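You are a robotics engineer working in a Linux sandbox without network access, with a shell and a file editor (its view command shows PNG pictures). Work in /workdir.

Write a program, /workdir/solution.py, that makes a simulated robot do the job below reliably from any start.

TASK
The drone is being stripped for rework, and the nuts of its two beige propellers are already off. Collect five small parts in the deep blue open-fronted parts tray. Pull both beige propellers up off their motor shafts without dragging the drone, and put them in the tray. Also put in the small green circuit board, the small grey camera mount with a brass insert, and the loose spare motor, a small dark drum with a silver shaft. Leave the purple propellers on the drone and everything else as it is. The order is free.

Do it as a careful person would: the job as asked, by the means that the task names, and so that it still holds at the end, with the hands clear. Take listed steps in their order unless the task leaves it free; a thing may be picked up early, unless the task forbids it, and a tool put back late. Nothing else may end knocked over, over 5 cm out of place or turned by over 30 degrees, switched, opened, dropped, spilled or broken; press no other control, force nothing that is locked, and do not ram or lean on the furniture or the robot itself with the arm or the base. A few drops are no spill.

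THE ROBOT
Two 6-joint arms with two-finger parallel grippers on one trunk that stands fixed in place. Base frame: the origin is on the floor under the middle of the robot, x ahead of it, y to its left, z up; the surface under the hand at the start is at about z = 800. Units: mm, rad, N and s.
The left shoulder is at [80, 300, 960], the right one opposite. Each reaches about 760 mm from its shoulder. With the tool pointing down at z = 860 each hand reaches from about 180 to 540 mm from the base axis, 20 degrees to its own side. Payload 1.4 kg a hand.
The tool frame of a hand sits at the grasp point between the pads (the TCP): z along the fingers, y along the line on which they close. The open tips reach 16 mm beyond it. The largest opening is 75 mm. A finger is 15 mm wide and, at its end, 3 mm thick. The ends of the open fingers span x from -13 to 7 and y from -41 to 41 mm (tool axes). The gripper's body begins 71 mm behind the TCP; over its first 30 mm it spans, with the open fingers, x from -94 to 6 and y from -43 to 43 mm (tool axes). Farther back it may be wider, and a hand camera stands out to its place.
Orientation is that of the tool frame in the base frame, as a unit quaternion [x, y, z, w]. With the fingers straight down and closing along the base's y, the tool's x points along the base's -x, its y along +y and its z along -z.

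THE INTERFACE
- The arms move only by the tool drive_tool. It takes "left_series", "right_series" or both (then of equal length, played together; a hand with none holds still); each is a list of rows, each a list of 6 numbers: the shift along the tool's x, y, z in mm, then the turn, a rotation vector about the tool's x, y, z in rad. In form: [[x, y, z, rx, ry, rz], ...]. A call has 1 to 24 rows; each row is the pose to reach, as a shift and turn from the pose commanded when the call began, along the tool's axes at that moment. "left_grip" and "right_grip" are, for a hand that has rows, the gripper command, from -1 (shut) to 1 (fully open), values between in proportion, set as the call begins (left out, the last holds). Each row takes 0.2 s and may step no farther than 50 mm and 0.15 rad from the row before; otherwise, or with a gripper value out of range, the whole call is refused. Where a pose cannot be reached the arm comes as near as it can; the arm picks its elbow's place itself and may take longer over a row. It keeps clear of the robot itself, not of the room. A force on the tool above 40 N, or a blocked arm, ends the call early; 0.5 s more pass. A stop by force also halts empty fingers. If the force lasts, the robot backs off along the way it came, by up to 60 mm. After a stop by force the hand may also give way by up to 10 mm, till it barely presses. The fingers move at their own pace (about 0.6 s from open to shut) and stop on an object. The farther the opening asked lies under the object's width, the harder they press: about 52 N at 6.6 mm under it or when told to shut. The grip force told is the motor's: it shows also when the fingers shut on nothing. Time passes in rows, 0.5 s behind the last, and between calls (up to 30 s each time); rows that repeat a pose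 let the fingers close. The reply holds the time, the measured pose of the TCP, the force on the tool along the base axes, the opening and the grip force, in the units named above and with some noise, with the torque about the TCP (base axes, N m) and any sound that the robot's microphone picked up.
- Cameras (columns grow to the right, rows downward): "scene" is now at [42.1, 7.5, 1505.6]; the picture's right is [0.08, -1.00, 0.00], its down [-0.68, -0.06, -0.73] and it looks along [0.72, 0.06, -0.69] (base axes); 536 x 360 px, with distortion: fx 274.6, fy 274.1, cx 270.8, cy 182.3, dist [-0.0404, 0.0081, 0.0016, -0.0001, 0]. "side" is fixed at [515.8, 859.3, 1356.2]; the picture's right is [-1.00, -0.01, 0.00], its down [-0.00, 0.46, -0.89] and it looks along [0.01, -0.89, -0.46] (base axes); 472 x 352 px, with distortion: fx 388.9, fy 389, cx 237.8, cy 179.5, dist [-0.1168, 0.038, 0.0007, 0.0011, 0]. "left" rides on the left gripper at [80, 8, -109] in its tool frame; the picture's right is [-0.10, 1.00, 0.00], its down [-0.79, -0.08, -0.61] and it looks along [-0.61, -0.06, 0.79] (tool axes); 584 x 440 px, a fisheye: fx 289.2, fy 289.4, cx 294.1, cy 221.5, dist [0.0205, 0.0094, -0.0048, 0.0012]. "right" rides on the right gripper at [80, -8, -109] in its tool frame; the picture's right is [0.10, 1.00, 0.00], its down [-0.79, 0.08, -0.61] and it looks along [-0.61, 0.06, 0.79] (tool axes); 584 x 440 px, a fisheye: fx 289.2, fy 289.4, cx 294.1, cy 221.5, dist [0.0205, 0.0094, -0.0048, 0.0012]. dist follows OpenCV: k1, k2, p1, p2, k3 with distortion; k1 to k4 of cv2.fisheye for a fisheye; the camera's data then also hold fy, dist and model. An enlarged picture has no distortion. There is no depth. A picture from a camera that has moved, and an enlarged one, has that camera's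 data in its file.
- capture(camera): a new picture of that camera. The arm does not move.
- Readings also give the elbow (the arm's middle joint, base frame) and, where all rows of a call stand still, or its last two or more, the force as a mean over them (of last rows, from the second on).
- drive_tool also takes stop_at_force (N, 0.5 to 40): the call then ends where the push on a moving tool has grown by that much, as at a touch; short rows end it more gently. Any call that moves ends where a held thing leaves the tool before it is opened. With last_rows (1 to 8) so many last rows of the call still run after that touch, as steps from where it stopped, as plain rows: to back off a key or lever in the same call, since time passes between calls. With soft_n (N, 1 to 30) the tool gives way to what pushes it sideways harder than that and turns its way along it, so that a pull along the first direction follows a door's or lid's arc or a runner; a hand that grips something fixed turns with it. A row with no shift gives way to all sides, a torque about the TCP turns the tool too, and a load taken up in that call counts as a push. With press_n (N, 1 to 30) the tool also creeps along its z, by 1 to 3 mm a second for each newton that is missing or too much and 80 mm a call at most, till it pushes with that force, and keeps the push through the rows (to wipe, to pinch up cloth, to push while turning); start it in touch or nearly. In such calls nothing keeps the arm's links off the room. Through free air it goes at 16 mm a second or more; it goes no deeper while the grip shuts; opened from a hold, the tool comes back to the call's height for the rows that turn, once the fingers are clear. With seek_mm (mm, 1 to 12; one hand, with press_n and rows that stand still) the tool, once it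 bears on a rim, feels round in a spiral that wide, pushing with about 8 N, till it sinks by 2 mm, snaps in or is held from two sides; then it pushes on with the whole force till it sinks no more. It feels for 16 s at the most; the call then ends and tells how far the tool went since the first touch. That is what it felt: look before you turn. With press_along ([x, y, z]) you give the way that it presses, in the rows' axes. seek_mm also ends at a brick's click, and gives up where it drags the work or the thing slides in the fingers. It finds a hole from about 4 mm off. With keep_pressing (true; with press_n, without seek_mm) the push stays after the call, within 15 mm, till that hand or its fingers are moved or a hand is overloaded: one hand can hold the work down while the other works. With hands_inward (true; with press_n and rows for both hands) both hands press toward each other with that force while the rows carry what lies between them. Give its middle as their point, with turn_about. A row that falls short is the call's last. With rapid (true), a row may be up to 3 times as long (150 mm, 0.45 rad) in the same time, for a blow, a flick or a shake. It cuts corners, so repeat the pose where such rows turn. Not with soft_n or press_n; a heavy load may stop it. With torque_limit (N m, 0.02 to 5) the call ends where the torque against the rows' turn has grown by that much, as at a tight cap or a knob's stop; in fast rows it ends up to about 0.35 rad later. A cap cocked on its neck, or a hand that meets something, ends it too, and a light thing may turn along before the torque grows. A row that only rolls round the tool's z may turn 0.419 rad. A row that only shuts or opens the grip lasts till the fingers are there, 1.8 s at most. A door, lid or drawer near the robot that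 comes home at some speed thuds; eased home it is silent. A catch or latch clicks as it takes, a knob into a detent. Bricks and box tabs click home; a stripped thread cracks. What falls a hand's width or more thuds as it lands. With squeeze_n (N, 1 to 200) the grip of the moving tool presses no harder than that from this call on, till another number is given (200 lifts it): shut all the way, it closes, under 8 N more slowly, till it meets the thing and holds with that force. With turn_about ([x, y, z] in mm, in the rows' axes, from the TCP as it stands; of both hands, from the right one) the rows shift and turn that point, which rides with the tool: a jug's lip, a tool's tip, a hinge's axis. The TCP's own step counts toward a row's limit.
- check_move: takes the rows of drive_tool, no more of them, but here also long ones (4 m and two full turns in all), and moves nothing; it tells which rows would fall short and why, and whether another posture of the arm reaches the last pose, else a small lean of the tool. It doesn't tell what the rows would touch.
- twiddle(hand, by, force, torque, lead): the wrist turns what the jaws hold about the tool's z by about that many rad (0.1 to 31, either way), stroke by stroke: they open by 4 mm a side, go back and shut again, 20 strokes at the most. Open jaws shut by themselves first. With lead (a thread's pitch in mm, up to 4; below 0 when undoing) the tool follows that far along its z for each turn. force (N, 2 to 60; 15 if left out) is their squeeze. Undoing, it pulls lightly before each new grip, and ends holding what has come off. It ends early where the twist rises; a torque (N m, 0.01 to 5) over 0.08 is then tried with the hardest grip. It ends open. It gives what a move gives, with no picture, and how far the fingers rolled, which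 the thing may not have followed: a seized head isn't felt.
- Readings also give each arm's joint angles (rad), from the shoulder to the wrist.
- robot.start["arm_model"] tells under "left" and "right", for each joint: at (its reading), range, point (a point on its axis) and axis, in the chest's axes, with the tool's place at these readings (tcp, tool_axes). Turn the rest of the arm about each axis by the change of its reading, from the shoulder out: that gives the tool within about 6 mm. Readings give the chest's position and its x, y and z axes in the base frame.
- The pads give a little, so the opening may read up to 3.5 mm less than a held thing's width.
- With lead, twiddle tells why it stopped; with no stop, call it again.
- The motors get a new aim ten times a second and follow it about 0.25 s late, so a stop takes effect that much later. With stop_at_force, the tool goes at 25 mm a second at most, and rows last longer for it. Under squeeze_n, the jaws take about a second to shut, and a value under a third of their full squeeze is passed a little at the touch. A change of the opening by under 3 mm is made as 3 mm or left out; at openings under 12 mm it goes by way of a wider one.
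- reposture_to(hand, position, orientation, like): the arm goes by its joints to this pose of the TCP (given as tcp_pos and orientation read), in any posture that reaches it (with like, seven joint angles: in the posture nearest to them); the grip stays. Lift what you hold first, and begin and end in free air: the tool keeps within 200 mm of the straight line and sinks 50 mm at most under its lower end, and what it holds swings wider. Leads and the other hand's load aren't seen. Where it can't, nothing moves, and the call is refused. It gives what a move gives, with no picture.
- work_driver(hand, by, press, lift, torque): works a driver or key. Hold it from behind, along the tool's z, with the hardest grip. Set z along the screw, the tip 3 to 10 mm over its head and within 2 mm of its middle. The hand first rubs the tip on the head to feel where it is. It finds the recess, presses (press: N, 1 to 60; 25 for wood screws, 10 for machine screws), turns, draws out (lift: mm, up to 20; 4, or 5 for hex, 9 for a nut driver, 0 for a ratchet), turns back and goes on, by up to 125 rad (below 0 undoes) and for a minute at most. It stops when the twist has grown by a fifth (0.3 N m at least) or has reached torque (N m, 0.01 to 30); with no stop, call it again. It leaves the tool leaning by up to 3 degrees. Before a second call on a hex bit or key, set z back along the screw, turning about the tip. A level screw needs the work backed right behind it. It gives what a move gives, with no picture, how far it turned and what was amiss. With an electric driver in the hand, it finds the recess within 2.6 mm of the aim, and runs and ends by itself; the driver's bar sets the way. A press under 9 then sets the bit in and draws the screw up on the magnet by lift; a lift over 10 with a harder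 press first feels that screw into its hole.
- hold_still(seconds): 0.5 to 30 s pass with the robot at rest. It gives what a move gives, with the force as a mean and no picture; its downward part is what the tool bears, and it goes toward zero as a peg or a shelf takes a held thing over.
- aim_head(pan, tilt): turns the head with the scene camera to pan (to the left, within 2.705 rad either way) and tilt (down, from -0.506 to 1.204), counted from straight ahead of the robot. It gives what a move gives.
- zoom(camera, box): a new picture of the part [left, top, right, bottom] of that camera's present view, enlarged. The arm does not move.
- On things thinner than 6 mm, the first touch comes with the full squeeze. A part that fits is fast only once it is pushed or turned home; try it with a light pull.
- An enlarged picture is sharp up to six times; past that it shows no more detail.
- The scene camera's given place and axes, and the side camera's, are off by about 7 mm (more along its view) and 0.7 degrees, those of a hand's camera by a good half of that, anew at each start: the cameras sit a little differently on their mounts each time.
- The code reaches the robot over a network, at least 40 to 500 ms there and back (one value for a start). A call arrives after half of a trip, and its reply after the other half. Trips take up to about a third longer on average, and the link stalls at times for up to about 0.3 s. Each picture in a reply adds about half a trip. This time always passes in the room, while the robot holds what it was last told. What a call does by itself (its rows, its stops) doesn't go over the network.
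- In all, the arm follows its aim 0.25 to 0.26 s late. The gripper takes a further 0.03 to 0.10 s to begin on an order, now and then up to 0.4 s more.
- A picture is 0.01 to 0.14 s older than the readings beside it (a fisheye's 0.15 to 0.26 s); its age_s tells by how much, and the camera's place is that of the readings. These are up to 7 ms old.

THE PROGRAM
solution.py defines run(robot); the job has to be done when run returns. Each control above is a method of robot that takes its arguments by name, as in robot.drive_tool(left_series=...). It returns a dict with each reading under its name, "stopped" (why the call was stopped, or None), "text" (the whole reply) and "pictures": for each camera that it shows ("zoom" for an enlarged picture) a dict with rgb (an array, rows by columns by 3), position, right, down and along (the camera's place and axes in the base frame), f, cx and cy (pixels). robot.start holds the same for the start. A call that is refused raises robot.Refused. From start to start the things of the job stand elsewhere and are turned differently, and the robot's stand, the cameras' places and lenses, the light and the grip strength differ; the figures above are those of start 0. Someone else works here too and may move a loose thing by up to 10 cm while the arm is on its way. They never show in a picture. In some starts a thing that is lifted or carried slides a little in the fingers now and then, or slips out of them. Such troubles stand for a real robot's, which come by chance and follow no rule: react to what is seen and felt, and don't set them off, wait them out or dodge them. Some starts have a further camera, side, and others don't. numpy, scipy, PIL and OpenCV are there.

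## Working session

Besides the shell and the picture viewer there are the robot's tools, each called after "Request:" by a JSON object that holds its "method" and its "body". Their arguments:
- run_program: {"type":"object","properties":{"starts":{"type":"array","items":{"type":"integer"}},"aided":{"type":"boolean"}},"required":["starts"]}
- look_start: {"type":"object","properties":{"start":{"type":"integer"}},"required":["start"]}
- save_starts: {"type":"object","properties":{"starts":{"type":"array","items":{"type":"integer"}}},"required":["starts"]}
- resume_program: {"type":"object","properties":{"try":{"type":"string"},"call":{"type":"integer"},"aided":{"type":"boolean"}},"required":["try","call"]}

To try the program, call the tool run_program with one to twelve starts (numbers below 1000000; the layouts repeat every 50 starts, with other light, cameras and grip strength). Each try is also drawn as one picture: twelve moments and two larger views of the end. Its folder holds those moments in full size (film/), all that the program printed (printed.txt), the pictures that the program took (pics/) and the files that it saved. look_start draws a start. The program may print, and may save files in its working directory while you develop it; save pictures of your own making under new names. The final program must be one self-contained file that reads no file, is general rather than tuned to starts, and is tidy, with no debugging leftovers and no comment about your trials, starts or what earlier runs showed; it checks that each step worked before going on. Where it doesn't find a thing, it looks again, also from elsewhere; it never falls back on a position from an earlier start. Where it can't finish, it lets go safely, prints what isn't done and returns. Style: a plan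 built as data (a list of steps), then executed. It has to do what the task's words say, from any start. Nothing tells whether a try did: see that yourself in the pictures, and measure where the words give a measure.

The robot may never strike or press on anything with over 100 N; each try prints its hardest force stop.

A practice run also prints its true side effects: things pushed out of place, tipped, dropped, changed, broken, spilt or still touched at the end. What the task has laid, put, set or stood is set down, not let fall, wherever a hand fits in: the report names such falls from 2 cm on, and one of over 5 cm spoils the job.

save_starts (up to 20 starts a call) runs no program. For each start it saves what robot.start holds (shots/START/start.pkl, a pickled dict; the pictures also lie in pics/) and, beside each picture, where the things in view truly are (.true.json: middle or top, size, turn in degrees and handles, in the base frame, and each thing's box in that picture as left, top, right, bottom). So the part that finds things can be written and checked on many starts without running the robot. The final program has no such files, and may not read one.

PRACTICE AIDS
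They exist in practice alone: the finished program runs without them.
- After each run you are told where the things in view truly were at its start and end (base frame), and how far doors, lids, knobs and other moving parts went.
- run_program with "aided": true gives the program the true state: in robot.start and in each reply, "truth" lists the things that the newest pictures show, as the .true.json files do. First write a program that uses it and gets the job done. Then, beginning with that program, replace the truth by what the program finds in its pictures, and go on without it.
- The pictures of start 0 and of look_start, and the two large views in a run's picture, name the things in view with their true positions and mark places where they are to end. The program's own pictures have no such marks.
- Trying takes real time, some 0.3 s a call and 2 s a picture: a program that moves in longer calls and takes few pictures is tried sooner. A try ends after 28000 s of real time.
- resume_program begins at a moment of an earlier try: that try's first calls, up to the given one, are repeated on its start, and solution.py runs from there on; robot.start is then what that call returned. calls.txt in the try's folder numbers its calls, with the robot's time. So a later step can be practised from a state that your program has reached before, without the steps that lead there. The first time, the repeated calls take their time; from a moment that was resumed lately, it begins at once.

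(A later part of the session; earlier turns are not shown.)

```bash
cd /workdir && ls && wc -l src/*.py && cat src/50_grasp.py
```

```text
dev
pics
runs
shots
solution.py
src
src_handover
src_v1
src_v2
src_v3
src_v4
src_v5
src_v6
src_v7
start0
view
  359 src/10_base.py
  223 src/20_arm.py
  254 src/30_see.py
  139 src/40_room.py
  286 src/50_grasp.py
  246 src/60_job.py
  358 src/70_skills.py
   79 src/80_plan.py
 1944 total


# ---------------------------------------------------------------- choosing grips and places

@dataclass
class Part:
    """A kind of part: its finder and least score, its shape as points, its grips as (point, heading, width),
    how far under the bench the shutting fingers aim, the hand's leans in degrees, the best first,
    and the height of its middle if a fingertip can slide it from there."""
    find: object
    least: float
    period: float
    shape: np.ndarray
    grips: list
    grip_height: float
    spares: tuple = (30, 18)
    squeeze: float = 30.0
    press: float = 2.0
    width_tolerance: float = 7.0
    aim_tolerance: float = 5.0
    to_front: float = 0.1
    leans: tuple = (0, -14, -7, 7, 14, 21, 28, 35, 42)
    slide_height: float = None


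def slab(length, width, low, high):
    return np.array([(x, y, z) for x in spaced(-length / 2, length / 2, 8) for y in spaced(-width / 2, width / 2, 8)
                     for z in (low, high)])


def drum(radius, low, high):
    return np.vstack([r * RING[::3] + z * UP for r in (radius / 2, radius) for z in (low, high)])


QUARTERS, ALL_ROUND, CENTRE = np.arange(4) * np.pi / 2, rad(np.arange(0, 360, 15)), np.zeros(3)
BLADES = np.vstack([(slab(56, 12, 1.5, 5.5) + [37, 0, 0]) @ turn(a * UP).T for a in THIRDS])
PARTS = {
    "board": Part(find_boards, 0.0, np.pi / 2, slab(36, 36, 0, 3), [(CENTRE, a, 36.0) for a in QUARTERS], 3.0,
                  press=4.5, to_front=-0.05, slide_height=3.0),
    "mount": Part(find_mounts, 0.7, np.pi, np.vstack([slab(44, 32, 0, 4), drum(6, 4, 15)]),
                  [(CENTRE, a, width) for a, width in zip(QUARTERS, (32.0, 44.0) * 2)], 4.0, press=3.5, slide_height=16.0),
    "motor": Part(find_motors, 0.9, 1e-9, np.vstack([drum(DRUM_RADIUS, 0, DRUM_HEIGHT), drum(2.5, DRUM_HEIGHT, 33)]),
                  [(CENTRE, a, 28.0) for a in ALL_ROUND], DRUM_HEIGHT, squeeze=45.0),
    "propeller": Part(find_propellers, 0.3, 2 * np.pi / 3, np.vstack([drum(6.5, 0, HUB_HEIGHT), BLADES]),
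                      [(0.5 * heading(a), a, 13.0) for a in THIRDS], 5.0,
                      spares=(62, 50), squeeze=20.0, press=1.5, width_tolerance=2.6, aim_tolerance=2.5, to_front=0.0,
                      leans=(35, 28, 42), slide_height=HUB_HEIGHT),
}
TOPPLED = Part(None, 0.0, 1e-9, drum(25, 0, 28), [(CENTRE, a, 35.0) for a in ALL_ROUND], 16.0,
               spares=(40, 32), squeeze=40.0, width_tolerance=25.0, aim_tolerance=6.0)
PAD = np.array([(x, 0.0, z) for z in np.arange(16.0, -8, -1) for x in np.arange(z - 21, 7.1)])
SHUT_TIP = np.array([(x, y, 16.0) for x in (-5, 7) for y in (-3, 3)])
TRAY_WALLS = Room(tray_boxes(Thing("tray", UP * BENCH)), trunk=False)
HOVER, RELEASE, BLADE_OPENING, BLADE_APPROACH = 90.0, 14.0, 20.0, 23.0


@dataclass
class Grip:
    """The hand's pose on a thing, the thing's width there, and the opening to come and go with."""
    pose: Pose
    width: float
    opening: float
    score: float


class Held:
    """A thing in a hand: its pose, shape (load) and own up (level) in the hand's frame."""

    def __init__(self, thing, pose, width, by_blade=False):
        self.thing, self.kind, self.pose, self.width, self.by_blade = thing, thing.kind, pose, width, by_blade
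        self.load, self.level = as_balls(pose.carry(thing.part.shape)), pose.R[:, 2]

    def laid(self, pose):
        """How the thing lies, at the bench's level, once the hand has let it go at this pose."""
        rest = pose @ self.pose
        return replace(self.thing, p=np.r_[rest.p[:2], BENCH], yaw=rest.yaw)


def outline_box(thing):
    low, high = thing.part.shape.min(0), thing.part.shape.max(0)
    return box(thing, (low[0], high[0]), (low[1], high[1]), thing.p[2] + high[2])


def column(arm, pose, heights):
    """Read poses straight above a pose, leaned where the reach asks for it; or None."""
    reads = [reachable(arm, pose.shifted(UP * height)) for height in heights]
    return None if any(read is None for read in reads) else reads


def top_grip(arm, thing, room):
    """The best grip from above with the fingertips on the bench; or None."""
    part, best = thing.part, None
    for (point, angle, width), lean in itertools.product(part.grips, rad(part.leans)):
        R = tool_axes(thing.yaw + angle, lean)
        pad = PAD @ R.T
        tip = pad[:, 2].min()
        middle = pad[pad[:, 2] < tip + part.grip_height].mean(0)
        pose = Pose(thing.pose.carry(point) - [middle[0], middle[1], tip], R)
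        slack = arm.slack(arm.as_read(pose))
        reads = column(arm, pose, (0, 30, 60, HOVER)) if slack > 0.1 else None
        if not reads:
            continue
        seen = room.in_sight((arm.as_true(reads[-1]) @ arm.camera).p, thing.p + 20 * RING[::6])
        for spare in part.spares:
            gap = min(room.clearance(arm, read, width + spare) for read in reads)
            score = (min(gap, 16) + spare / 6 - 20 * abs(lean - rad(part.leans[0])) + 20 * min(slack, 0.4) - width / 6
                     + 8 * seen - arm.doubt(pose))
            if gap > 3 and (best is None or score > best.score):
                best = Grip(pose, width, width + spare, score)
    return best


def slide_way(arm, thing, goals, room):
    """The pose of shut fingertips on a thing's middle, and the shift to the first goal that they can slide it to; or None."""
    def gap(poses):
        reads = [reachable(arm, pose, rad(9 if pose.p[2] < BENCH + 50 else 30)) for pose in poses]
        return min(room.clearance(arm, read, 0) if read else -np.inf for read in reads)

    options = []
    for yaw, lean, side in itertools.product(ALL_ROUND[::2], rad(np.arange(-14, 57, 14)), rad(np.arange(-30, 31, 15))):
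        R = tool_axes(yaw, lean, side)
        tip = SHUT_TIP @ R.T
        pose = Pose(thing.p + thing.part.slide_height * UP - tip[tip[:, 2] < tip[:, 2].min() + 1].mean(0), R)
        if arm.slack(arm.as_read(pose)) > 0.1:
            least = gap([pose.shifted(height * UP) for height in (0, 30, 60, HOVER)])
            options += [(min(least, 16) - 8 * abs(lean) - 12 * abs(side) - arm.doubt(pose), pose)] * int(least > 3)
    poses = [pose for _, pose in sorted(options, key=lambda option: -option[0])[:12]]
    for goal, pose in itertools.product(goals, poses):
        end = pose.shifted((goal - thing.p) * [1, 1, 0])
        if gap([end]) > 3 and gap(pose.line_to(end, 20.0) + [end.shifted(50 * UP)]) > 3:
            return pose, end.p - pose.p
    return None


def on_blade(point, angle, pitch, sweep, flip, sign):
    """The hand's pose on the two faces of a blade with this heading and pitch, coming from its high edge."""
    y, z = flip * UP, np.array([-np.sin(sweep), -sign * np.cos(sweep), 0])
    R = turn(angle * UP) @ turn([sign * pitch, 0, 0]) @ np.array([np.cross(y, z), y, z]).T
    return Pose(point + UP * HUB_HEIGHT / 2 - R @ [-1, 0, 5], R)


def blade_grip(arm, propeller, room, drone):
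    """The hand's pose to take a mounted propeller by a blade's faces, and its pose on that blade once it is off; or None.

    Where room is short, the fingers may lie a little askew of the blade.
    """
    def cost(radius, askew, steeper, sweep):
        return 0.4 * (42 - radius) + 25 * abs(askew) + 40 * abs(steeper) + 6 * abs(sweep)

    best, best_score = None, -np.inf
    options = itertools.product((42, 35), rad([0, -10 * arm.sign]), rad([0, -6, 6]), rad(np.arange(-37.5, 46, 7.5)))
    for radius, askew, steeper, sweep in sorted(options, key=lambda option: cost(*option)):
        if best_score > 20 - cost(radius, askew, steeper, sweep):
            break
        for angle, flip in itertools.product(THIRDS, (1, -1)):
            point = radius * heading(angle)
            pose = propeller.pose @ on_blade(point + 1.5 * UP, angle + askew, BLADE_PITCH + steeper, sweep, flip, arm.sign)
            if arm.slack(pose) < -0.2:
                continue
            back = -BLADE_APPROACH * pose.R[:, 2]
            reads = [arm.as_read(pose.shifted(shift)) for shift in (0, back, 30 * UP, back + 40 * UP)]
            slack = min(map(arm.slack, reads))
            if slack > 0.02 and min(drone.clearance(arm, read, BLADE_OPENING) for read in reads) > 0:
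                gap = min(room.clearance(arm, read, BLADE_OPENING) for read in reads)
                score = min(gap, 16) + 20 * min(slack, 0.2) - cost(radius, askew, steeper, sweep) - arm.doubt(pose)
                if gap > -8 and score > best_score:
                    best = pose, on_blade(point, angle, BLADE_PITCH, sweep - arm.sign * askew, flip, arm.sign)
                    best_score = score
    return best


class Heap:
    """The heights of what lies in the tray, over the tray's own x and y."""

    CELL = 2.0

    def __init__(self):
        self.heights = np.full((161, 161), TRAY_FLOOR, np.float32)

    def _cells(self, points):
        cells = np.clip(np.round(points[..., :2] / self.CELL).astype(int) + 80, 0, 160)
        return cells[..., 0], cells[..., 1]

    def under(self, points):
        return self.heights[self._cells(points)]

    def add(self, thing):
        points = thing.pose.carry(thing.part.shape) - BENCH * UP
        points[:, 2] += np.median(self.under(points))
        tops = np.zeros_like(self.heights)
        np.maximum.at(tops, self._cells(points), points[:, 2])
        self.heights = np.maximum(self.heights, cv2.dilate(tops, disc(3)))


def tray_place(arm, held, tray, heap, room):
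    """Where in the tray to let a part go, as the hand's pose in the tray's frame; or None.

    The tall parts go to the front end, which leaves the rest of the floor to the flat ones.
    """
    load, opening = held.load[:, :3], held.width + RELEASE
    all_spots = level_grid((-96, 97), (-48, 49), 0, 8.0).reshape(-1, 1, 3)
    ends, rest = hand_shape(round(opening), arm.sign)
    balls, options = np.vstack([held.load, ends, rest]), []
    for half, yaw, lean, side in itertools.product((0, np.pi), rad([-14, 0, 14]), rad(np.arange(-24, 37, 12)), rad([-14, 0, 14])):
        R = tool_axes(half + yaw, lean, side)
        tilt = np.arccos(min((R @ held.level)[2], 1))
        if tilt > rad(32) or arm.slack(tray.pose @ Pose(20 * UP, R)) < -0.3:
            continue
        rough = carried(Pose(np.array([0, 0, BENCH + 40]), R), balls[::9])
        spots = all_spots[TRAY_WALLS.gaps((rough + np.pad(all_spots, ((0, 0), (0, 0), (0, 1)))).reshape(-1, 4)).reshape(-1, len(rough)).min(1) > 2]
        points = balls[:, :3] @ R.T + spots
        low = points[:, :len(load) + len(ends)]
        lift = (heap.under(low) - low[..., 2]).max(1)
        points[..., 2] += lift[:, None]
        middle = points[:, :len(load)].mean(1)
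        fall = middle[:, 2] - TRAY_FLOOR - np.mean(load @ held.level - (load @ held.level).min())
        flat = np.c_[points.reshape(-1, 3) + UP * BENCH, np.tile(balls[:, 3], len(spots))]
        gap = TRAY_WALLS.gaps(flat).reshape(-1, len(balls)).min(1)
        score = np.minimum(gap, 13) - 0.5 * fall - 4 * abs(side) - 12 * tilt ** 2 + held.thing.part.to_front * middle[:, 0]
        options += [(score[i], gap[i], Pose(spots[i, 0] + UP * lift[i], R)) for i in np.flatnonzero(gap > 7)]
    for _, gap, place in sorted(options, key=lambda option: -option[0]):
        pose = tray.pose @ place
        reads = column(arm, pose, np.arange(0, TRAY_HEIGHT + 30, 12)) if arm.slack(arm.as_read(pose)) > 0.05 else None
        if reads and all(room.clearance(arm, read, opening, held.load) > min(gap, 13) - 3 for read in reads):
            return place
    return None


def tray_entries(arm, held, tray, heap, place, room):
    """From each side of the tray, the lowest way in over its wall and down to just above a place, as read poses.

    The arm cuts corners, so it pauses before it goes down with a load that nearly fills the tray.
    """
    balls = np.vstack([held.load, *hand_shape(round(held.width), arm.sign)])
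    pause = TRAY_WALLS.gaps(carried(place.shifted(BENCH * UP), held.load)).min() < 24
    for out in map(heading, QUARTERS):
        length = abs(out[:2]) @ [TRAY_LENGTH / 2, TRAY_WIDTH / 2] + 50 - out @ place.carry(held.pose.p)
        line = [place.shifted(out * distance) for distance in spaced(0, length, 12)[::-1]]
        swept = np.vstack([carried(pose, balls) for pose in line])
        least = (heap.under(swept) - swept[:, 2]).max() + 15
        for height in np.arange(max(least, 60), TRAY_HEIGHT + 40, 8):
            if TRAY_WALLS.gaps(swept + [0, 0, BENCH + height - 9, 0]).min() > 9:
                reads = [reachable(arm, (tray.pose @ pose).shifted(height * UP)) for pose in line]
                if all(read and room.clearance(arm, read, held.width, held.load) > 9 for read in reads):
                    down = column(arm, tray.pose @ place, spaced(30, height, 42)[-1 if pause else -2::-1])
                    yield reads[:1] + thinned(reads[0], reads[1:], 45.0) + (down or [])
                    break


def press_pose(arm, seat, room, drone):
    """Shut fingertips on a bare motor's top, just before its shaft, coming as steeply as the reach allows; or None."""
    best, best_score = None, -np.inf
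    for pitch, swing, roll in itertools.product(rad(np.arange(45, 19, -5)), rad([0, -15, 15]), (np.pi / 2, -np.pi / 2)):
        toward = np.arctan2(*(seat - arm.root)[1::-1]) + swing
        R = tool_axes(toward, np.pi / 2 - pitch) @ turn(roll * UP)
        pose = Pose(seat - 8 * heading(toward) + 1.5 * UP - R @ [1, 0, 16], R)
        reads = [arm.as_read(pose.shifted(UP * height)) for height in (-15, 30, 0)]
        if min(map(arm.slack, reads)) > 0.03 and drone.clearance(arm, reads[1], 0) > 8:
            gap = min(room.clearance(arm, read, 0) for read in reads[1:])
            score = min(gap, 28) + 30 * pitch - 12 * abs(swing)
            if gap > 0 and score > best_score:
                best, best_score = pose, score
    return best


def bench_places(arm, held, spots, room):
    """For each spot that has one, the hand's best pose to set a load down there, about as level as it was."""
    middle, ends = held.load[:, :3].mean(0), hand_shape(round(held.width), arm.sign)[0]
    level = Rotation.align_vectors([UP], [held.level])[0].as_matrix()
    steeper = np.cross(level[:, 2], -UP)
    steeper = steeper / max(np.linalg.norm(steeper), 0.1)
    for spot in spots:
        best = None
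        for yaw, tilt in itertools.product(ALL_ROUND, rad([0, 8, 13, 18])):
            R = turn(yaw * UP) @ turn(steeper * tilt) @ level
            lowest = (np.vstack([held.load, ends])[:, :3] @ R[2]).min()
            pose = Pose(np.r_[(spot - R @ middle)[:2], BENCH - lowest], R)
            reads = [arm.as_read(pose.shifted(shift)) for shift in (0, 60 * UP, -30 * R[:, 2])]
            slack = min(map(arm.slack, reads))
            if slack > 0.05:
                gap = min(room.clearance(arm, read, held.width + 14, held.load) for read in reads)
                score = min(gap, 16) - 30 * tilt + 10 * min(slack, 0.4)
                if gap > 9 and (best is None or score > best[0]):
                    best = score, pose
        if best:
            yield best[1]
```

```bash
cd /workdir && cat src/70_skills.py
```

```text
# ---------------------------------------------------------------- handling parts

def stays(thing, seen):
    """Take in a new sighting; tells whether it is close to the one before."""
    close = np.linalg.norm(seen.p - thing.p) < 10 and abs(seen.yaw - thing.yaw) < rad(10)
    thing.p, thing.yaw = seen.p, seen.yaw
    return close


def approach(job, arm, thing):
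    """Bring the open hand close over a loose thing, following it if it is moved; gives the grip."""
    def still_good(hold):
        return stays(thing, job.look_for(arm, thing)) and arm.slack(arm.as_read(thing.pose @ hold)) > 0.04

    for _ in range(4):
        grip = top_grip(arm, thing, job.room(arm, thing))
        if not grip:
            raise Trouble(f"the {arm.side} hand has no way to the {thing.kind}")
        hold = thing.pose.inverse() @ grip.pose
        dbg("grip", thing.kind, arm.side, "lean", round(np.degrees(np.arccos(-grip.pose.R[2, 2]))), grip.width, grip.opening, round(grip.score))  # dev
        job.travel(arm, reachable(arm, grip.pose.shifted(HOVER * UP)), grip.opening)
        if still_good(hold):
            pose = thing.pose @ hold
            arm.glide(column(arm, pose, [65, 42]))
            if still_good(hold):
                return replace(grip, pose=thing.pose @ hold)
            arm.glide(column(arm, pose, [HOVER]))
    raise Trouble(f"the {thing.kind} does not stay put")


def grasp(job, arm, thing, grip):
    """Lower the open hand round a loose thing and shut it."""
    part, pose = thing.part, grip.pose
    job.last_places[thing.kind] = thing.p
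    for _ in range(3):
        arm.glide(column(arm, pose, [26, 14]), 8.0)
        arm.lean_on(pose, 7)
        dbg("lean", pose.local(arm.pose().p))  # dev
        arm.relax(part.press)
        miss = pose.local(arm.pose().p)
        dbg("down", miss, T(arm, thing.kind))  # dev
        if np.hypot(miss[0], miss[1] / 2) < part.aim_tolerance:
            break
    else:
        arm.mishaps.append(pose)
        raise Trouble(f"the fingers do not come down round the {thing.kind}")
    width = arm.grip(0, part.squeeze, 8)
    dbg("shut", width, pose.local(arm.pose().p), T(arm, thing.kind))  # dev
    if abs(width - grip.width) > part.width_tolerance:
        arm.grip(grip.opening)
        arm.mishaps.append(pose)
        raise Trouble(f"the fingers missed the {thing.kind}")
    job.loose = [other for other in job.loose if other is not thing]
    job.held[arm.side] = Held(thing, pose.inverse() @ thing.pose, width)
    del job.last_places[thing.kind]


def tray_spot(job, held):
    place = tray_place(job.left, held, job.tray, job.heap, job.room(job.left))
    if not place:
        raise Trouble("no room for the hand in the tray")
    return place


def lowest_way_in(job, place):
    """The way to a place that keeps the load lowest, above all over the other parts: its rows up to the tray, and within."""
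    arm, held, ways = job.left, job.held["left"], []

    def hazard(read):
        load = arm.as_true(read).carry(held.pose.p)
        return max(load[2] - BENCH - 40, 0) * (1 if job.in_tray(load, 20) else 0.1)

    for gate, *inside in tray_entries(arm, held, job.tray, job.heap, place, job.room(arm)):
        with contextlib.suppress(Trouble):
            ways.append((job.way(arm, gate), inside))
    if not ways:
        raise Trouble("no way into the tray")
    dbg("ways", [(len(a), len(b), round(b[0].p[2] - BENCH), round(sum(map(hazard, a + b)))) for a, b in ways])  # dev
    return min(ways, key=lambda way: sum(map(hazard, way[0] + way[1])))


def put_in_tray(job, place):
    """Carry what the left hand holds up to the tray, see that the tray is still there, and set it down inside."""
    arm, held, pose = job.left, job.held["left"], job.tray.pose @ place
    outside, inside = lowest_way_in(job, place)
    dbg("tray", place.p, "tilt", np.degrees(np.arccos(min(1, (place.R @ held.level)[2]))).round(), "rows", len(outside), len(inside), "t", arm.reply["clock"])  # dev
    arm.glide(outside, 38.0)
    job.check_held(arm)
    if job.tray_moved() and job.tray_doubts < 2:
        job.tray_doubts += 1
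        raise Trouble("the tray does not seem to be where it was")
    job.tray_doubts = 0
    arm.glide(inside, 45.0)
    dbg("in", pose.twist_to(arm.pose()) * [1, 1, 1, 57, 57, 57], arm.opening(), "t", arm.reply["clock"], T(arm, held.kind))  # dev
    arm.glide(column(arm, pose, [18, 10]))
    arm.lean_on(pose, 3)
    dbg("placed", pose.twist_to(arm.pose()) * [1, 1, 1, 57, 57, 57], arm.opening(), T(arm, held.kind))  # dev
    job.check_held(arm)
    arm.grip(held.width + RELEASE)
    del job.held["left"]
    job.heap.add(held.laid(place))
    job.placed[held.kind] += 1
    arm.glide(column(arm, pose, [25, 50, 85, 120, TRAY_HEIGHT + 30]))
    dbg("out", T(arm, held.kind))  # dev
    if not job.shows_in_tray(arm, held.laid(pose)):
        raise Trouble(f"the {held.kind} does not show where it was set down")


def clear_spots(job, arm, thing, sliding=False):
    """Bare places on the bench from which the left hand can take a thing, the best first.

    For sliding it there the way has to be straight and free, and a place on the way to a better one will do.
    """
    radius = np.linalg.norm(thing.part.shape[:, :2], axis=1).max()
    spots = level_grid(*WORK_AREA, BENCH, 10.0).reshape(-1, 3)
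    reach, own_reach = (np.linalg.norm((spots - one.root)[:, :2], axis=1) for one in (job.left, arm))
    ahead = job.drone.pose.local(spots)[:, 0]
    things = Room([outline_box(other) for other in job.loose if other is not thing]
                  + [box(job.tray, (-118, 118), (-75, 75), BENCH + TRAY_HEIGHT)])
    spare = things.gaps(as_balls(spots)) - radius
    fit = (ahead > BENCH_EDGE + 15 + radius) & (reach > 280) & (own_reach < 680)
    score = np.minimum(spare, 75) - np.maximum(reach - 480, 0) - 0.3 * abs(ahead + 230)
    if sliding:
        gaps = np.array([things.gaps(as_balls(thing.p + share * (spots - thing.p))) for share in np.linspace(0, 1, 15)])
        length = np.linalg.norm(spots - thing.p, axis=1)
        fit &= (gaps > np.minimum(gaps[0], radius) - 3).all(0) & (length > 30)
        fit &= ahead < max(-100 - radius, job.drone.pose.local(thing.p)[0])
        score -= 0.3 * length
    else:
        fit &= (spare > 15) & (ahead < -100 - radius) & (reach < 580)
    return [spot.p for spot in distinct([Thing("spot", spots[i], score=score[i]) for i in np.flatnonzero(fit)], 28)[:40]]


def slide_out(job, thing):
    """Slide a flat thing that no hand can grip where it lies into the open, with shut fingertips on its middle."""
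    for arm in job.arms if thing.part.slide_height else ():
        way = slide_way(arm, thing, clear_spots(job, arm, thing, sliding=True), job.room(arm, thing))
        if way:
            break
    else:
        raise Trouble(f"no hand has a way to the {thing.kind}")
    (pose, shift), planned = way, thing.p
    dbg("slide", thing.kind, arm.side, thing.p, shift, "z", pose.R[:, 2], T(arm, thing.kind))  # dev
    job.park(arm.partner)
    job.travel(arm, reachable(arm, pose.shifted(HOVER * UP)), 0)
    if not stays(thing, job.look_for(arm, thing)):
        raise Trouble(f"the {thing.kind} has moved")
    pose = pose.shifted(thing.p - planned)
    arm.glide(column(arm, pose, [65, 42]))
    job.look(arm)
    arm.glide(column(arm, pose, [26, 14]), 8.0)
    arm.mishaps.append(pose)
    arm.lean_on(pose, 9)
    dbg("on", arm.pose().p - pose.p, T(arm, thing.kind))  # dev
    end = pose.shifted(shift)
    arm.glide([read for step in pose.line_to(end, 20.0) for read in column(arm, step, [-9]) or []], 8.0, touching=True)
    dbg("slid", arm.pose().p - end.p, T(arm, thing.kind))  # dev
    arm.glide(column(arm, end, [20, 50]), touching=True)
    dbg("off", T(arm, thing.kind))  # dev
    job.survey()


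def set_down(job, arm):
    """Lay what a hand holds on a clear part of the bench, so that the left hand can take it from above."""
    held = job.held[arm.side]
    job.park(arm.partner)
    still_things = Room(job.room(arm).boxes)
    poses = bench_places(arm, held, clear_spots(job, arm, held.thing), job.room(arm))
    pose = next((pose for pose in poses if top_grip(job.left, held.laid(pose), still_things)), None)
    if not pose:
        raise Trouble(f"no room on the bench for the {held.kind}")
    dbg("set down at", pose.p, "pitch", np.degrees(np.arcsin(-pose.R[2, 2])).round(), "tilt", np.degrees(np.arccos(min(1, (pose.R @ held.level)[2]))).round())  # dev
    job.travel(arm, arm.as_read(pose.shifted(60 * UP)))
    job.look(arm)
    arm.glide(column(arm, pose, [35]))
    arm.glide(column(arm, pose, [18, 8]))
    arm.lean_on(pose, 0)
    dbg("laid", pose.twist_to(arm.pose()) * [1, 1, 1, 57, 57, 57], arm.opening(), T(arm, held.kind))  # dev
    arm.grip(held.width + 12)
    del job.held[arm.side]
    job.last_places[held.kind] = pose.p
    back = pose.shifted(-32 * pose.R[:, 2])
    arm.glide([arm.as_read(back)], 6.0, touching=True)
    dbg("back", T(arm, held.kind))  # dev
    arm.glide(column(arm, back, [50]))


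def collect(job, kind):
    """Get one more part of this kind into the tray, which only the left hand reaches."""
    left = job.left
    for side, held in list(job.held.items()):
        if side == "right" or held.by_blade or held.kind != kind:
            set_down(job, getattr(job, side))
            job.survey()
    if "left" in job.held:
        return put_in_tray(job, tray_spot(job, job.held["left"]))
    if kind == "propeller" and job.stowed(kind) + len(job.mounted) >= WANTED[kind]:
        raise Trouble("no propeller is off the drone")
    if not job.on_bench(kind) or job.on_bench(kind).toppled:
        search(job, kind)
    thing = job.on_bench(kind)
    lost, job.lost_over_tray = job.lost_over_tray, None
    if not thing and lost == kind:
        print(f"The {kind} was lost over the tray and is not on the bench, so it is taken to have fallen in.")
        del job.last_places[kind]
        job.placed[kind] += 1
    elif not thing:
        raise Trouble(f"the {kind} is not to be seen")
    elif top_grip(left, thing, job.room(left, thing)):
        job.park(job.right)
        grip = approach(job, left, thing)
        place = tray_spot(job, Held(thing, grip.pose.inverse() @ thing.pose, grip.width))
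        grasp(job, left, thing, grip)
        put_in_tray(job, place)
    elif top_grip(job.right, thing, job.room(job.right, thing)):
        job.park(left)
        grasp(job, job.right, thing, approach(job, job.right, thing))
    else:
        slide_out(job, thing)


# ---------------------------------------------------------------- pulling a propeller

def drone_poses(job):
    """Each hand's pose on its propeller's blade or its bare motor, and its hold on the blade. The left one chooses first."""
    poses, holds, drone = {}, {}, Room(drone_boxes(job.drone))
    for arm in job.arms:
        propeller = job.mounted.get(arm.side)
        room = job.room(arm, propeller, drone=False)
        if poses:
            room.balls = np.vstack([whole_arm(job.left, read, BLADE_OPENING) for read in column(job.left, poses[job.left], [0, 60]) or []]
                                   + [room.balls])
        if propeller:
            poses[arm], holds[arm] = blade_grip(arm, propeller, room, drone) or (None, None)
        else:
            poses[arm] = press_pose(arm, np.r_[job.seat(arm.side)[:2], BELL_LEVEL], room, drone)
        if not poses[arm]:
            raise Trouble(f"the {arm.side} hand has no way to the drone")
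    return poses, holds


@contextlib.contextmanager
def blade_taken(job, arm, pose):
    """Grip the mounted propeller on this arm's side by a blade; afterwards let go, unless it has come off."""
    propeller = job.mounted[arm.side]  # dev
    dbg("blade", arm.side, pose.p - propeller.p, "pitch", np.degrees(np.arcsin(-pose.R[2, 2])).round(), "x", pose.R[:, 0], "gap", round(job.room(arm, propeller, False).clearance(arm, arm.as_read(pose), 20)))  # dev
    back = pose.shifted(-BLADE_APPROACH * pose.R[:, 2])
    job.travel(arm, reachable(arm, back.shifted(80 * UP)), BLADE_OPENING)
    job.look(arm)
    arm.glide(column(arm, back, [45, 20]))
    job.look(arm)
    if not arm.settle(back):
        arm.mishaps.append(pose)
        raise Trouble(f"something keeps the {arm.side} hand from the blade")
    try:
        arm.glide([arm.as_read(pose)], 4.0, touching=True)
        dbg("at", pose.twist_to(arm.pose()) * [1, 1, 1, 57, 57, 57], T(arm, "propeller"), T(arm, "drone"))  # dev
        width = arm.grip(0, 60, 7) if np.linalg.norm(arm.pose().p - pose.p) < 7 else 0
        dbg("shut", width, pose.twist_to(arm.pose()) * [1, 1, 1, 57, 57, 57], T(arm, "propeller"), T(arm, "drone"))  # dev
        if not EMPTY < width < 5:
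            arm.mishaps.append(pose)
            raise Trouble(f"the {arm.side} fingers missed the blade")
        yield
    finally:
        if arm.side not in job.held:
            arm.glide([arm.read_pose().shifted(min(0, pose.p[2] - arm.pose().p[2]) * UP)], 4.0, touching=True)
            dbg("eased", pose.twist_to(arm.pose()) * [1, 1, 1, 57, 57, 57], T(arm, "propeller"), T(arm, "drone"))  # dev
            arm.grip(BLADE_OPENING)
            clear = back.shifted(-6 * pose.R[:, 2])
            arm.glide([arm.as_read(back), arm.as_read(clear.shifted(6 * UP))], 5.0, touching=True)
            arm.glide(column(arm, clear, [35, 80]))
            dbg("released", T(arm, "propeller"), T(arm, "drone"))  # dev


@contextlib.contextmanager
def blade_held(job, arm, pose):
    """Hold the drone down by a blade of the propeller on this arm's side."""
    with blade_taken(job, arm, pose):
        arm.push_by(-16 * UP)
        yield


@contextlib.contextmanager
def motor_pressed(job, arm, pose):
    """Hold the drone down with shut fingertips on the bare motor on this arm's side."""
    job.travel(arm, reachable(arm, pose.shifted(80 * UP)), 0)
    job.look(arm)
    arm.glide(column(arm, pose, [55, 35]))
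    job.look(arm)
    arm.glide(column(arm, pose, [22]))
    try:
        arm.lean_on(pose, 3)
        height = arm.pose().p[2] - pose.p[2]
        arm.lean_on(pose, 13 - height)
        dbg("pressed", round(height, 1), pose.twist_to(arm.pose()) * [1, 1, 1, 57, 57, 57], pose.R[:, 0], pose.R[:, 2])  # dev
        if arm.pose().p[2] - pose.p[2] < -10:
            raise Trouble(f"the {arm.side} fingers missed the bare motor")
        yield
    finally:
        arm.glide([arm.read_pose().shifted(8 * UP)], 4.0, touching=True)
        arm.glide(column(arm, pose, [35, 80]))
        dbg("released", T(arm, "drone"))  # dev


def tug(arm, aims):
    """Move the aim of a hand that grips a blade to the first of these read poses that is within reach."""
    reads = (reachable(arm, arm.as_true(aim), rad(2), -0.04) for aim in aims)
    arm.drive(arm.commanded.line_to(next(filter(None, reads), arm.commanded), 2.5, 0.05))
    if arm.opening() < EMPTY:
        raise Trouble("the blade slipped from the fingers")


def work_off(job, arm):
    """Pull the gripped propeller till it pops or tilts freely, then draw it straight up its shaft.

    The hand rolls outward as it pulls, which keeps that side of the drone down.
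    """
    start, aim = arm.pose(), arm.commanded
    for count in range(1, 17):
        if arm.popped or arm.pose().p[2] > start.p[2] + 12:
            break
        roll = -arm.sign * rad(1.5) * min(count, 10) * heading(job.drone.yaw)
        tug(arm, [aim.nudged(np.r_[0, 0, 4 * count, share * roll]) for share in np.linspace(1, 0, 11)])
        asked, turned = aim.twist_to(arm.commanded)[3:], start.twist_to(arm.pose())[3:]
        arm.popped |= bool(np.linalg.norm(asked) > rad(5) and turned @ asked > 0.8 * asked @ asked)
        dbg("lift", round(turned @ asked / (asked @ asked + 1e-9), 2), start.twist_to(arm.pose()) * [1, 1, 1, 57, 57, 57], arm.opening(), T(arm, "propeller"), T(arm, "drone"))  # dev
    tug(arm, [Pose(arm.commanded.p, aim.R), aim])
    dbg("level", start.twist_to(arm.pose()) * [1, 1, 1, 57, 57, 57], arm.opening(), T(arm, "propeller"), T(arm, "drone"))  # dev
    for _ in range(12 if arm.popped else 0):
        back = 0.3 * arm.pose().twist_to(start)
        tug(arm, [arm.commanded.nudged(np.r_[back[:2], 5, share * back[3:]]) for share in (1, 0)])
        dbg("draw", start.twist_to(arm.pose()) * [1, 1, 1, 57, 57, 57], arm.opening(), T(arm, "propeller"), T(arm, "drone"))  # dev
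        if arm.pose().p[2] > start.p[2] + 28:
            return
    raise Trouble(f"the {arm.side} propeller does not come off")


def pull(job, side):
    """Pull a propeller up off its shaft while the other hand holds the drone down."""
    arm, other = getattr(job, side), getattr(job, side).partner
    for busy in list(job.held):
        set_down(job, getattr(job, busy))
    job.survey()
    if side not in job.mounted:
        raise Trouble(f"the {side} propeller is not to be seen")
    poses, holds = drone_poses(job)
    pose = poses[arm]
    with (blade_held if other.side in job.mounted else motor_pressed)(job, other, poses[other]):
        dbg("holding", other.reply[other.side + "_force"], T(other, "drone"))  # dev
        with blade_taken(job, arm, pose):
            work_off(job, arm)
            job.held[side] = Held(job.mounted.pop(side), holds[arm].inverse(), arm.opening(), by_blade=True)
            arm.glide(column(arm, pose, [60]))
            if other.side in job.mounted:
                job.travel(arm, reachable(arm, pose.shifted([-10, 45 * arm.sign, 70])))
    job.check_held(arm)
```

```bash
cd /workdir && cat src/80_plan.py src/60_job.py; cat dev/x_slide.py
```

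```text
# ---------------------------------------------------------------- the plan

PATIENCE = 1500.0
SETBACKS = Trouble, ValueError, cv2.error  # the last two come from fits to a useless picture


@dataclass
class Step:
    name: str
    act: object
    done: object
    vital: bool = False


def make_plan(job):
    def stow(name, kind, count=1):
        return Step(f"put {name} in the tray", lambda: collect(job, kind), lambda: job.stowed(kind) >= count)

    def take_off(side):
        return Step(f"pull the {side} beige propeller off", lambda: pull(job, side),
                    lambda: getattr(job, side).popped and side not in job.mounted)

    return [
        Step("find the tray and the drone", lambda: get_bearings(job), lambda: job.map is not None, vital=True),
        stow("the spare motor", "motor"),
        stow("the camera mount", "mount"),
        stow("the circuit board", "board"),
        take_off("right"),
        stow("the first propeller", "propeller", 1),
        take_off("left"),
        stow("the second propeller", "propeller", 2),
    ]


def carry_out(job, step, tries=5):
    """Act till the step is done; after any trouble get clear and look again."""
    for _ in range(tries):
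        if step.done() or job.left.reply["clock"] > PATIENCE:
            break
        dbg("STEP", step.name, job.left.reply["clock"])  # dev
        checkpoint(job)  # dev
        try:
            step.act()
        except SETBACKS as trouble:
            print(f"{step.name}: {trouble}")
            dbg("TROUBLE", trouble, "" if isinstance(trouble, Trouble) else traceback.format_exc())  # dev
            with contextlib.suppress(*SETBACKS):
                recover(job)
    return step.done()


def finish(job):
    """Lay down whatever is still held, and get both hands clear."""
    for arm in job.arms:
        with contextlib.suppress(*SETBACKS):
            if arm.side in job.held:
                set_down(job, arm)
        with contextlib.suppress(Trouble):
            job.rise(arm)
            job.park(arm)


def run(robot):
    job = Job(robot)
    job = resumed(job)  # dev
    plan = make_plan(job)
    for _ in range(3):
        for step in plan:
            if not carry_out(job, step) and step.vital:
                break
        with contextlib.suppress(*SETBACKS):
            recover(job)
        if all(step.done() for step in plan):
            break
    finish(job)
    undone = [step.name for step in plan if not step.done()]
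    print("Not done: " + "; ".join(undone) if undone else "All five parts are in the tray.")


# ---------------------------------------------------------------- what is known, and getting about

PARKED = {"left": [0.7, -0.4, 1.55, 0.5, 0.5, 0.0], "right": [0.0, -0.4, 1.55, 0.5, -0.25, 0.0]}
HEAD_AIMS = ((0.12, 0.95), (0.0, 0.88), (0.25, 1.0))
WANTED = {"mount": 1, "motor": 1, "board": 1, "propeller": 2}
SMALL_PARTS = ("mount", "motor", "board")
EMPTY = 0.2


class Job:
    def __init__(self, robot):
        self.robot = robot
        self.left, self.right = self.arms = Arm(robot, "left"), Arm(robot, "right")
        self.left.partner, self.right.partner = self.right, self.left
        self.first_views = [arm.own_view(robot.start["pictures"][arm.side]) for arm in self.arms]
        self.head = self.map = self.bare = self.tray = self.drone = self.blue = self.lost_over_tray = None
        self.mappings, self.tray_doubts = 0, 0
        self.mounted, self.loose, self.unseen, self.held, self.last_places = {}, [], [], {}, {}
        self.heap, self.placed = Heap(), collections.Counter()

    def room(self, arm, without=None, drone=True):
        boxes = [outline_box(thing) for thing in self.loose + list(self.mounted.values()) if thing is not without]
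        boxes += (tray_boxes(self.tray) if self.tray else []) + (drone_boxes(self.drone) if self.drone and drone else [])
        return Room(boxes, whole_arm(arm.partner, arm.partner.read_pose(), arm.partner.opening()))

    def stowed(self, kind):
        """How many parts of a kind were put in the tray and have not been seen outside it since."""
        outside = self.loose + list(self.mounted.values()) + list(self.held.values())
        return min(self.placed[kind], WANTED[kind] - sum(thing.kind == kind for thing in outside))

    def on_bench(self, kind):
        return max((thing for thing in self.loose if thing.kind == kind), key=lambda thing: thing.score, default=None)

    def seat(self, side):
        """Where the propeller on that side rests on its motor."""
        return self.drone.pose.carry([0, getattr(self, side).sign * MOTOR_SPACING / 2, 0])

    def in_tray(self, points, margin=0.0):
        """Whether any of the points is over the tray."""
        return (abs(self.tray.pose.local(points)[..., :2]) < np.array([TRAY_LENGTH, TRAY_WIDTH]) / 2 + margin).all(-1).any()

    def check_held(self, arm):
        held = self.held.get(arm.side)
        if held and arm.opening() < EMPTY:
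            del self.held[arm.side]
            self.last_places[held.kind] = np.r_[arm.pose().p[:2], BENCH]
            self.lost_over_tray = held.kind if self.in_tray(arm.pose().p, 60) else None
            raise Trouble(f"the {held.kind} slipped from the fingers")

    # -- moving

    def way(self, arm, goal, opening=None):
        """Read poses through free air to a read pose; a load that is low down is first lifted straight up."""
        held, pose = self.held.get(arm.side), arm.pose()
        heights = [height for height in (8, 25, 55) if held and pose.p[2] + height < BENCH + 90]
        lift = column(arm, pose, heights) or []
        way = goal and free_way(arm, ([arm.commanded] + lift)[-1], goal, self.room(arm),
                                max(arm.opening(), opening or 0), held and held.load)
        if not way:
            raise Trouble(f"no free way for the {arm.side} arm")
        return [row for a, b in zip([arm.commanded] + lift, lift) for row in a.line_to(b)] + way

    def travel(self, arm, goal, opening=None):
        way = self.way(arm, goal, opening)
        arm.drive(way + way[-1:] * 2, opening)
        self.check_held(arm)

    def rise(self, arm):
        """Straight up, to above the tray's rim."""
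        pose = arm.pose()
        heights = np.arange(15, BENCH + TRAY_HEIGHT + 70 - pose.p[2], 15)
        reads = [read for read in (reachable(arm, pose.shifted(UP * height), rad(45)) for height in heights) if read]
        if reads:
            arm.drive(thinned(arm.commanded, reads))

    def fold(self, arm):
        goal = arm.links(PARKED[arm.side])[0]
        if np.linalg.norm(arm.commanded.p - goal.p) > 15:
            self.travel(arm, goal)

    def park(self, arm):
        """Fold an arm out of the way; where the other one bars it, that one goes first."""
        try:
            self.fold(arm)
        except Trouble:
            self.fold(arm.partner)
            self.fold(arm)

    # -- looking

    def look(self, arm):
        """A hand camera's picture, which also tells where the hand truly is."""
        held = self.held.get(arm.side)
        view = arm.look(held and held.load)
        fix = self.map.locate(view, 28 if arm.located else 45)
        if fix:
            p0 = arm.pose()  # dev
            arm.correct(fix)
            dbg("fix", arm.side, p0.twist_to(arm.pose()) * [1, 1, 1, 57, 57, 57], len(fix.rays))  # dev
        else:  # dev
            dbg("nofix", arm.side)  # dev
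        return view.placed(arm.pose() @ arm.camera)

    def parts_in(self, view, area, kind):
        """Parts of a kind that lie on the bench before the drone."""
        part = PARTS[kind]
        found = [replace(thing, p=self.resting(view, thing.p)) for thing in part.find(view, area)
                 if thing.score > part.least and self.in_the_open(thing.p)]
        mounts = [thing for thing in self.loose if thing.kind == "mount" and kind == "motor"]
        return [thing for thing in found if all(np.linalg.norm(thing.p - mount.p) > 28 for mount in mounts)]

    def in_the_open(self, point):
        return not self.in_tray(point) and BENCH_EDGE - 20 < self.drone.pose.local(point)[0] < -40

    def resting(self, view, point):
        """Where something that seems to lie at this point of the bench does lie, which may be on the felt."""
        return view.pose.hits(view.pose.local(point), FELT) if self.drone.pose.local(point)[0] > FELT_EDGE else point

    def look_for(self, arm, thing):
        """The thing as a hand's camera sees it now. Missing it is trouble, unless the head has since seen it there again."""
        view = self.look(arm)
        if thing.toppled:
            return thing
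        seen = min(self.parts_in(view, around(thing.p, 160), thing.kind), key=lambda t: np.linalg.norm(t.p - thing.p), default=None)
        dbg("seen", thing.kind, seen and (seen.p - thing.p, round(np.degrees(wrap(seen.yaw - thing.yaw, thing.part.period))), round(float(seen.score), 2)))  # dev
        if seen:
            return replace(seen, yaw=thing.yaw + wrap(seen.yaw - thing.yaw, thing.part.period))
        if any(np.linalg.norm(place - thing.p) < 12 for place in self.unseen):
            return thing
        if not self.room(arm, thing).in_sight(view.pose.p, thing.p + 20 * RING[::6]):
            return thing
        self.unseen.append(thing.p)
        raise Trouble(f"the {thing.kind} is not where it was")

    def shows_in_tray(self, arm, thing):
        """Whether a hand's camera sees something other than the tray's blue where the thing should lie."""
        view = self.look(arm)
        other, seen = view.sample(cv2.dilate(1 - tray_colour(view.rgb), disc(3)), thing.pose.carry(thing.part.shape)[None])
        dbg("shows", seen.mean().round(2), other[seen].mean().round(2), view.sample(cv2.dilate(1 - tray_colour(view.rgb), disc(3)), self.tray.pose.carry(level_grid((-90, 100), (-60, 61), 4, 6)))[0].mean().round(2))  # dev
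        return not seen.any() or other[seen].mean() > 0.25

    def survey(self):
        """With both arms out of the way, find the tray, the drone's propellers and the loose parts."""
        for arm in self.arms:
            self.park(arm)
        self.take_stock(self.head.survey())

    def take_stock(self, view):
        tray = find_tray(view)
        if not tray:
            raise Trouble("the tray is not to be seen")
        self.tray, self.blue = tray, cv2.dilate(tray_colour(self.head.wide.rgb), disc(3)) > 0
        if self.left.popped or self.right.popped:
            self.mounted = {side: thing for side in ("left", "right")
                            for thing in find_propellers(view, around(self.seat(side), 70), MOUNTED_LEVEL)
                            if np.linalg.norm(thing.p - self.seat(side)) < 14}
        else:
            self.mounted = dict(zip(("left", "right"), front_propellers(view)))
            self.drone = drone_at(self.mounted["left"].p, self.mounted["right"].p)
        self.loose = []
        for kind in WANTED:
            self.loose += self.parts_in(view, WORK_AREA, kind)
        self.bare = self.bare or BareBench(view, filter(None, map(self.on_bench, SMALL_PARTS)), tray)
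        changed = self.bare.changes(view)
        self.loose = [thing for thing in self.loose if changed[footprint(view, [thing])].mean() > 0.25]
        self.loose += self.toppled_parts(view)
        dbg("survey", self.tray.p, np.degrees(self.tray.yaw).round(), round(self.tray.score, 2), *[(t.kind, t.p, round(np.degrees(t.yaw)), round(float(t.score), 2)) for t in self.loose + list(self.mounted.values())])  # dev

    def toppled_parts(self, view):
        """Small parts that a hand has lost and that no finder knows, from what is new on the bench near by."""
        lumps = [self.resting(view, lump) for lump in self.bare.lumps(view, self.loose, self.tray) if self.in_the_open(lump)]
        for kind, place in self.last_places.items():
            lumps.sort(key=lambda lump: -np.linalg.norm(lump - place))
            if kind in SMALL_PARTS and not self.on_bench(kind) and lumps and np.linalg.norm(lumps[-1] - place) < 450:
                yield Thing(kind, lumps.pop(), toppled=True)

    def tray_moved(self):
        """Whether the head camera sees the tray's blue beside where the last survey had it."""
        view = self.head.capture()
        near = cv2.dilate(tray_outline(view, self.tray), disc(30)) > 0
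        beside = (tray_colour(view.rgb) > 0) & near & ~self.blue
        dbg("blue beside", cv2.morphologyEx(beside.astype(np.uint8), cv2.MORPH_OPEN, disc(1)).sum())  # dev
        return cv2.morphologyEx(beside.astype(np.uint8), cv2.MORPH_OPEN, disc(1)).sum() > 70


def front_propellers(view):
    """The left and the right one of two beige propellers that stand a motor spacing apart."""
    found = find_propellers(view, ((480, 880), (-420, 320)), MOUNTED_LEVEL)
    pairs = [(a, b) for a, b in itertools.permutations(found, 2) if abs(a.p[1] - b.p[1] - MOTOR_SPACING) < 20
             and abs(np.linalg.norm(a.p - b.p) - MOTOR_SPACING) < 14]
    if not pairs:
        raise Trouble("the drone's beige propellers are not to be seen")
    return min(pairs, key=lambda pair: pair[0].p[0] + pair[1].p[0])


def drone_at(left, right):
    x, y, _ = left - right
    return Thing("drone", (left + right) / 2, np.arctan2(y, x) - np.pi / 2)


def get_bearings(job):
    """Raise the arms, seat the cameras, map the bench and find the things."""
    for arm in job.arms:
        job.rise(arm)
        job.park(arm)
        arm.calibrate_camera()
        dbg("camera", arm.camera.p)  # dev
    job.head = Head(job.robot, *HEAD_AIMS[job.mappings % len(HEAD_AIMS)])
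    job.mappings += 1
    view = job.head.survey()
    rough = BenchMap(view)
    fixes = [fix for fix in (rough.locate(first, 40) for first in job.first_views) if fix]
    hubs = np.array([propeller.p + UP * HUB_HEIGHT / 2 for propeller in front_propellers(view)])
    job.head.mend(true_seat(view.pose, fixes, hubs, MOTOR_SPACING))
    view = view.placed(view.pose.nudged(job.head.twist))
    dbg("seat", len(fixes), job.head.twist * [1, 1, 1, 57, 57, 57])  # dev
    job.take_stock(view)
    job.map = BenchMap(view)


def recover(job):
    """Get both hands clear, keeping what they hold, and take a fresh look."""
    for arm in job.arms:
        if arm.side in job.held:
            with contextlib.suppress(Trouble):
                arm.drive([arm.commanded] * 5)  # fingers that have lost their load take a moment to shut
                job.check_held(arm)
        job.rise(arm)
    if job.map:
        job.survey()


def search(job, kind):
    """Look along the bench with the hands' cameras, which see behind what hides a part from the head."""
    for y in (150, 330, 510, -50, -250):
        arm = job.left if y > 0 else job.right
        job.park(arm.partner)
        spot = np.array([job.drone.p[0] - 280, y, BENCH + TRAY_HEIGHT + 50])
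        with contextlib.suppress(Trouble):
            job.travel(arm, reachable(arm, Pose(spot, tool_axes(np.arctan2(*(spot - arm.root)[1::-1])))), FULL_OPENING)
            found = job.parts_in(job.look(arm), around(spot + [80, 0, 0], 240), kind)
            if found:
                job.loose += found
                return


_spots = clear_spots
def clear_spots(job, arm, thing, sliding=False):
    spots = _spots(job, arm, thing, sliding)
    return [s for s in spots if not sliding or np.linalg.norm(s - thing.p) > 70]


def run(robot):
    job = Job(robot)
    get_bearings(job)
    rng = np.random.default_rng(int(abs(job.tray.p[0] * 100)))
    def slide(kind):
        Arm.doubt, old = (lambda s, pose: rng.uniform(0, 40)), Arm.doubt
        try:
            slide_out(job, job.on_bench(kind))
        except Exception as e:
            dbg("EXC", traceback.format_exc()[-300:])
            recover(job)
        Arm.doubt = old
    for kind in ("mount", "board", "mount", "board"):
        slide(kind)
    pull(job, "right")
    set_down(job, job.right)
    job.survey()
    for _ in range(3):
        slide("propeller")
    finish(job)
```

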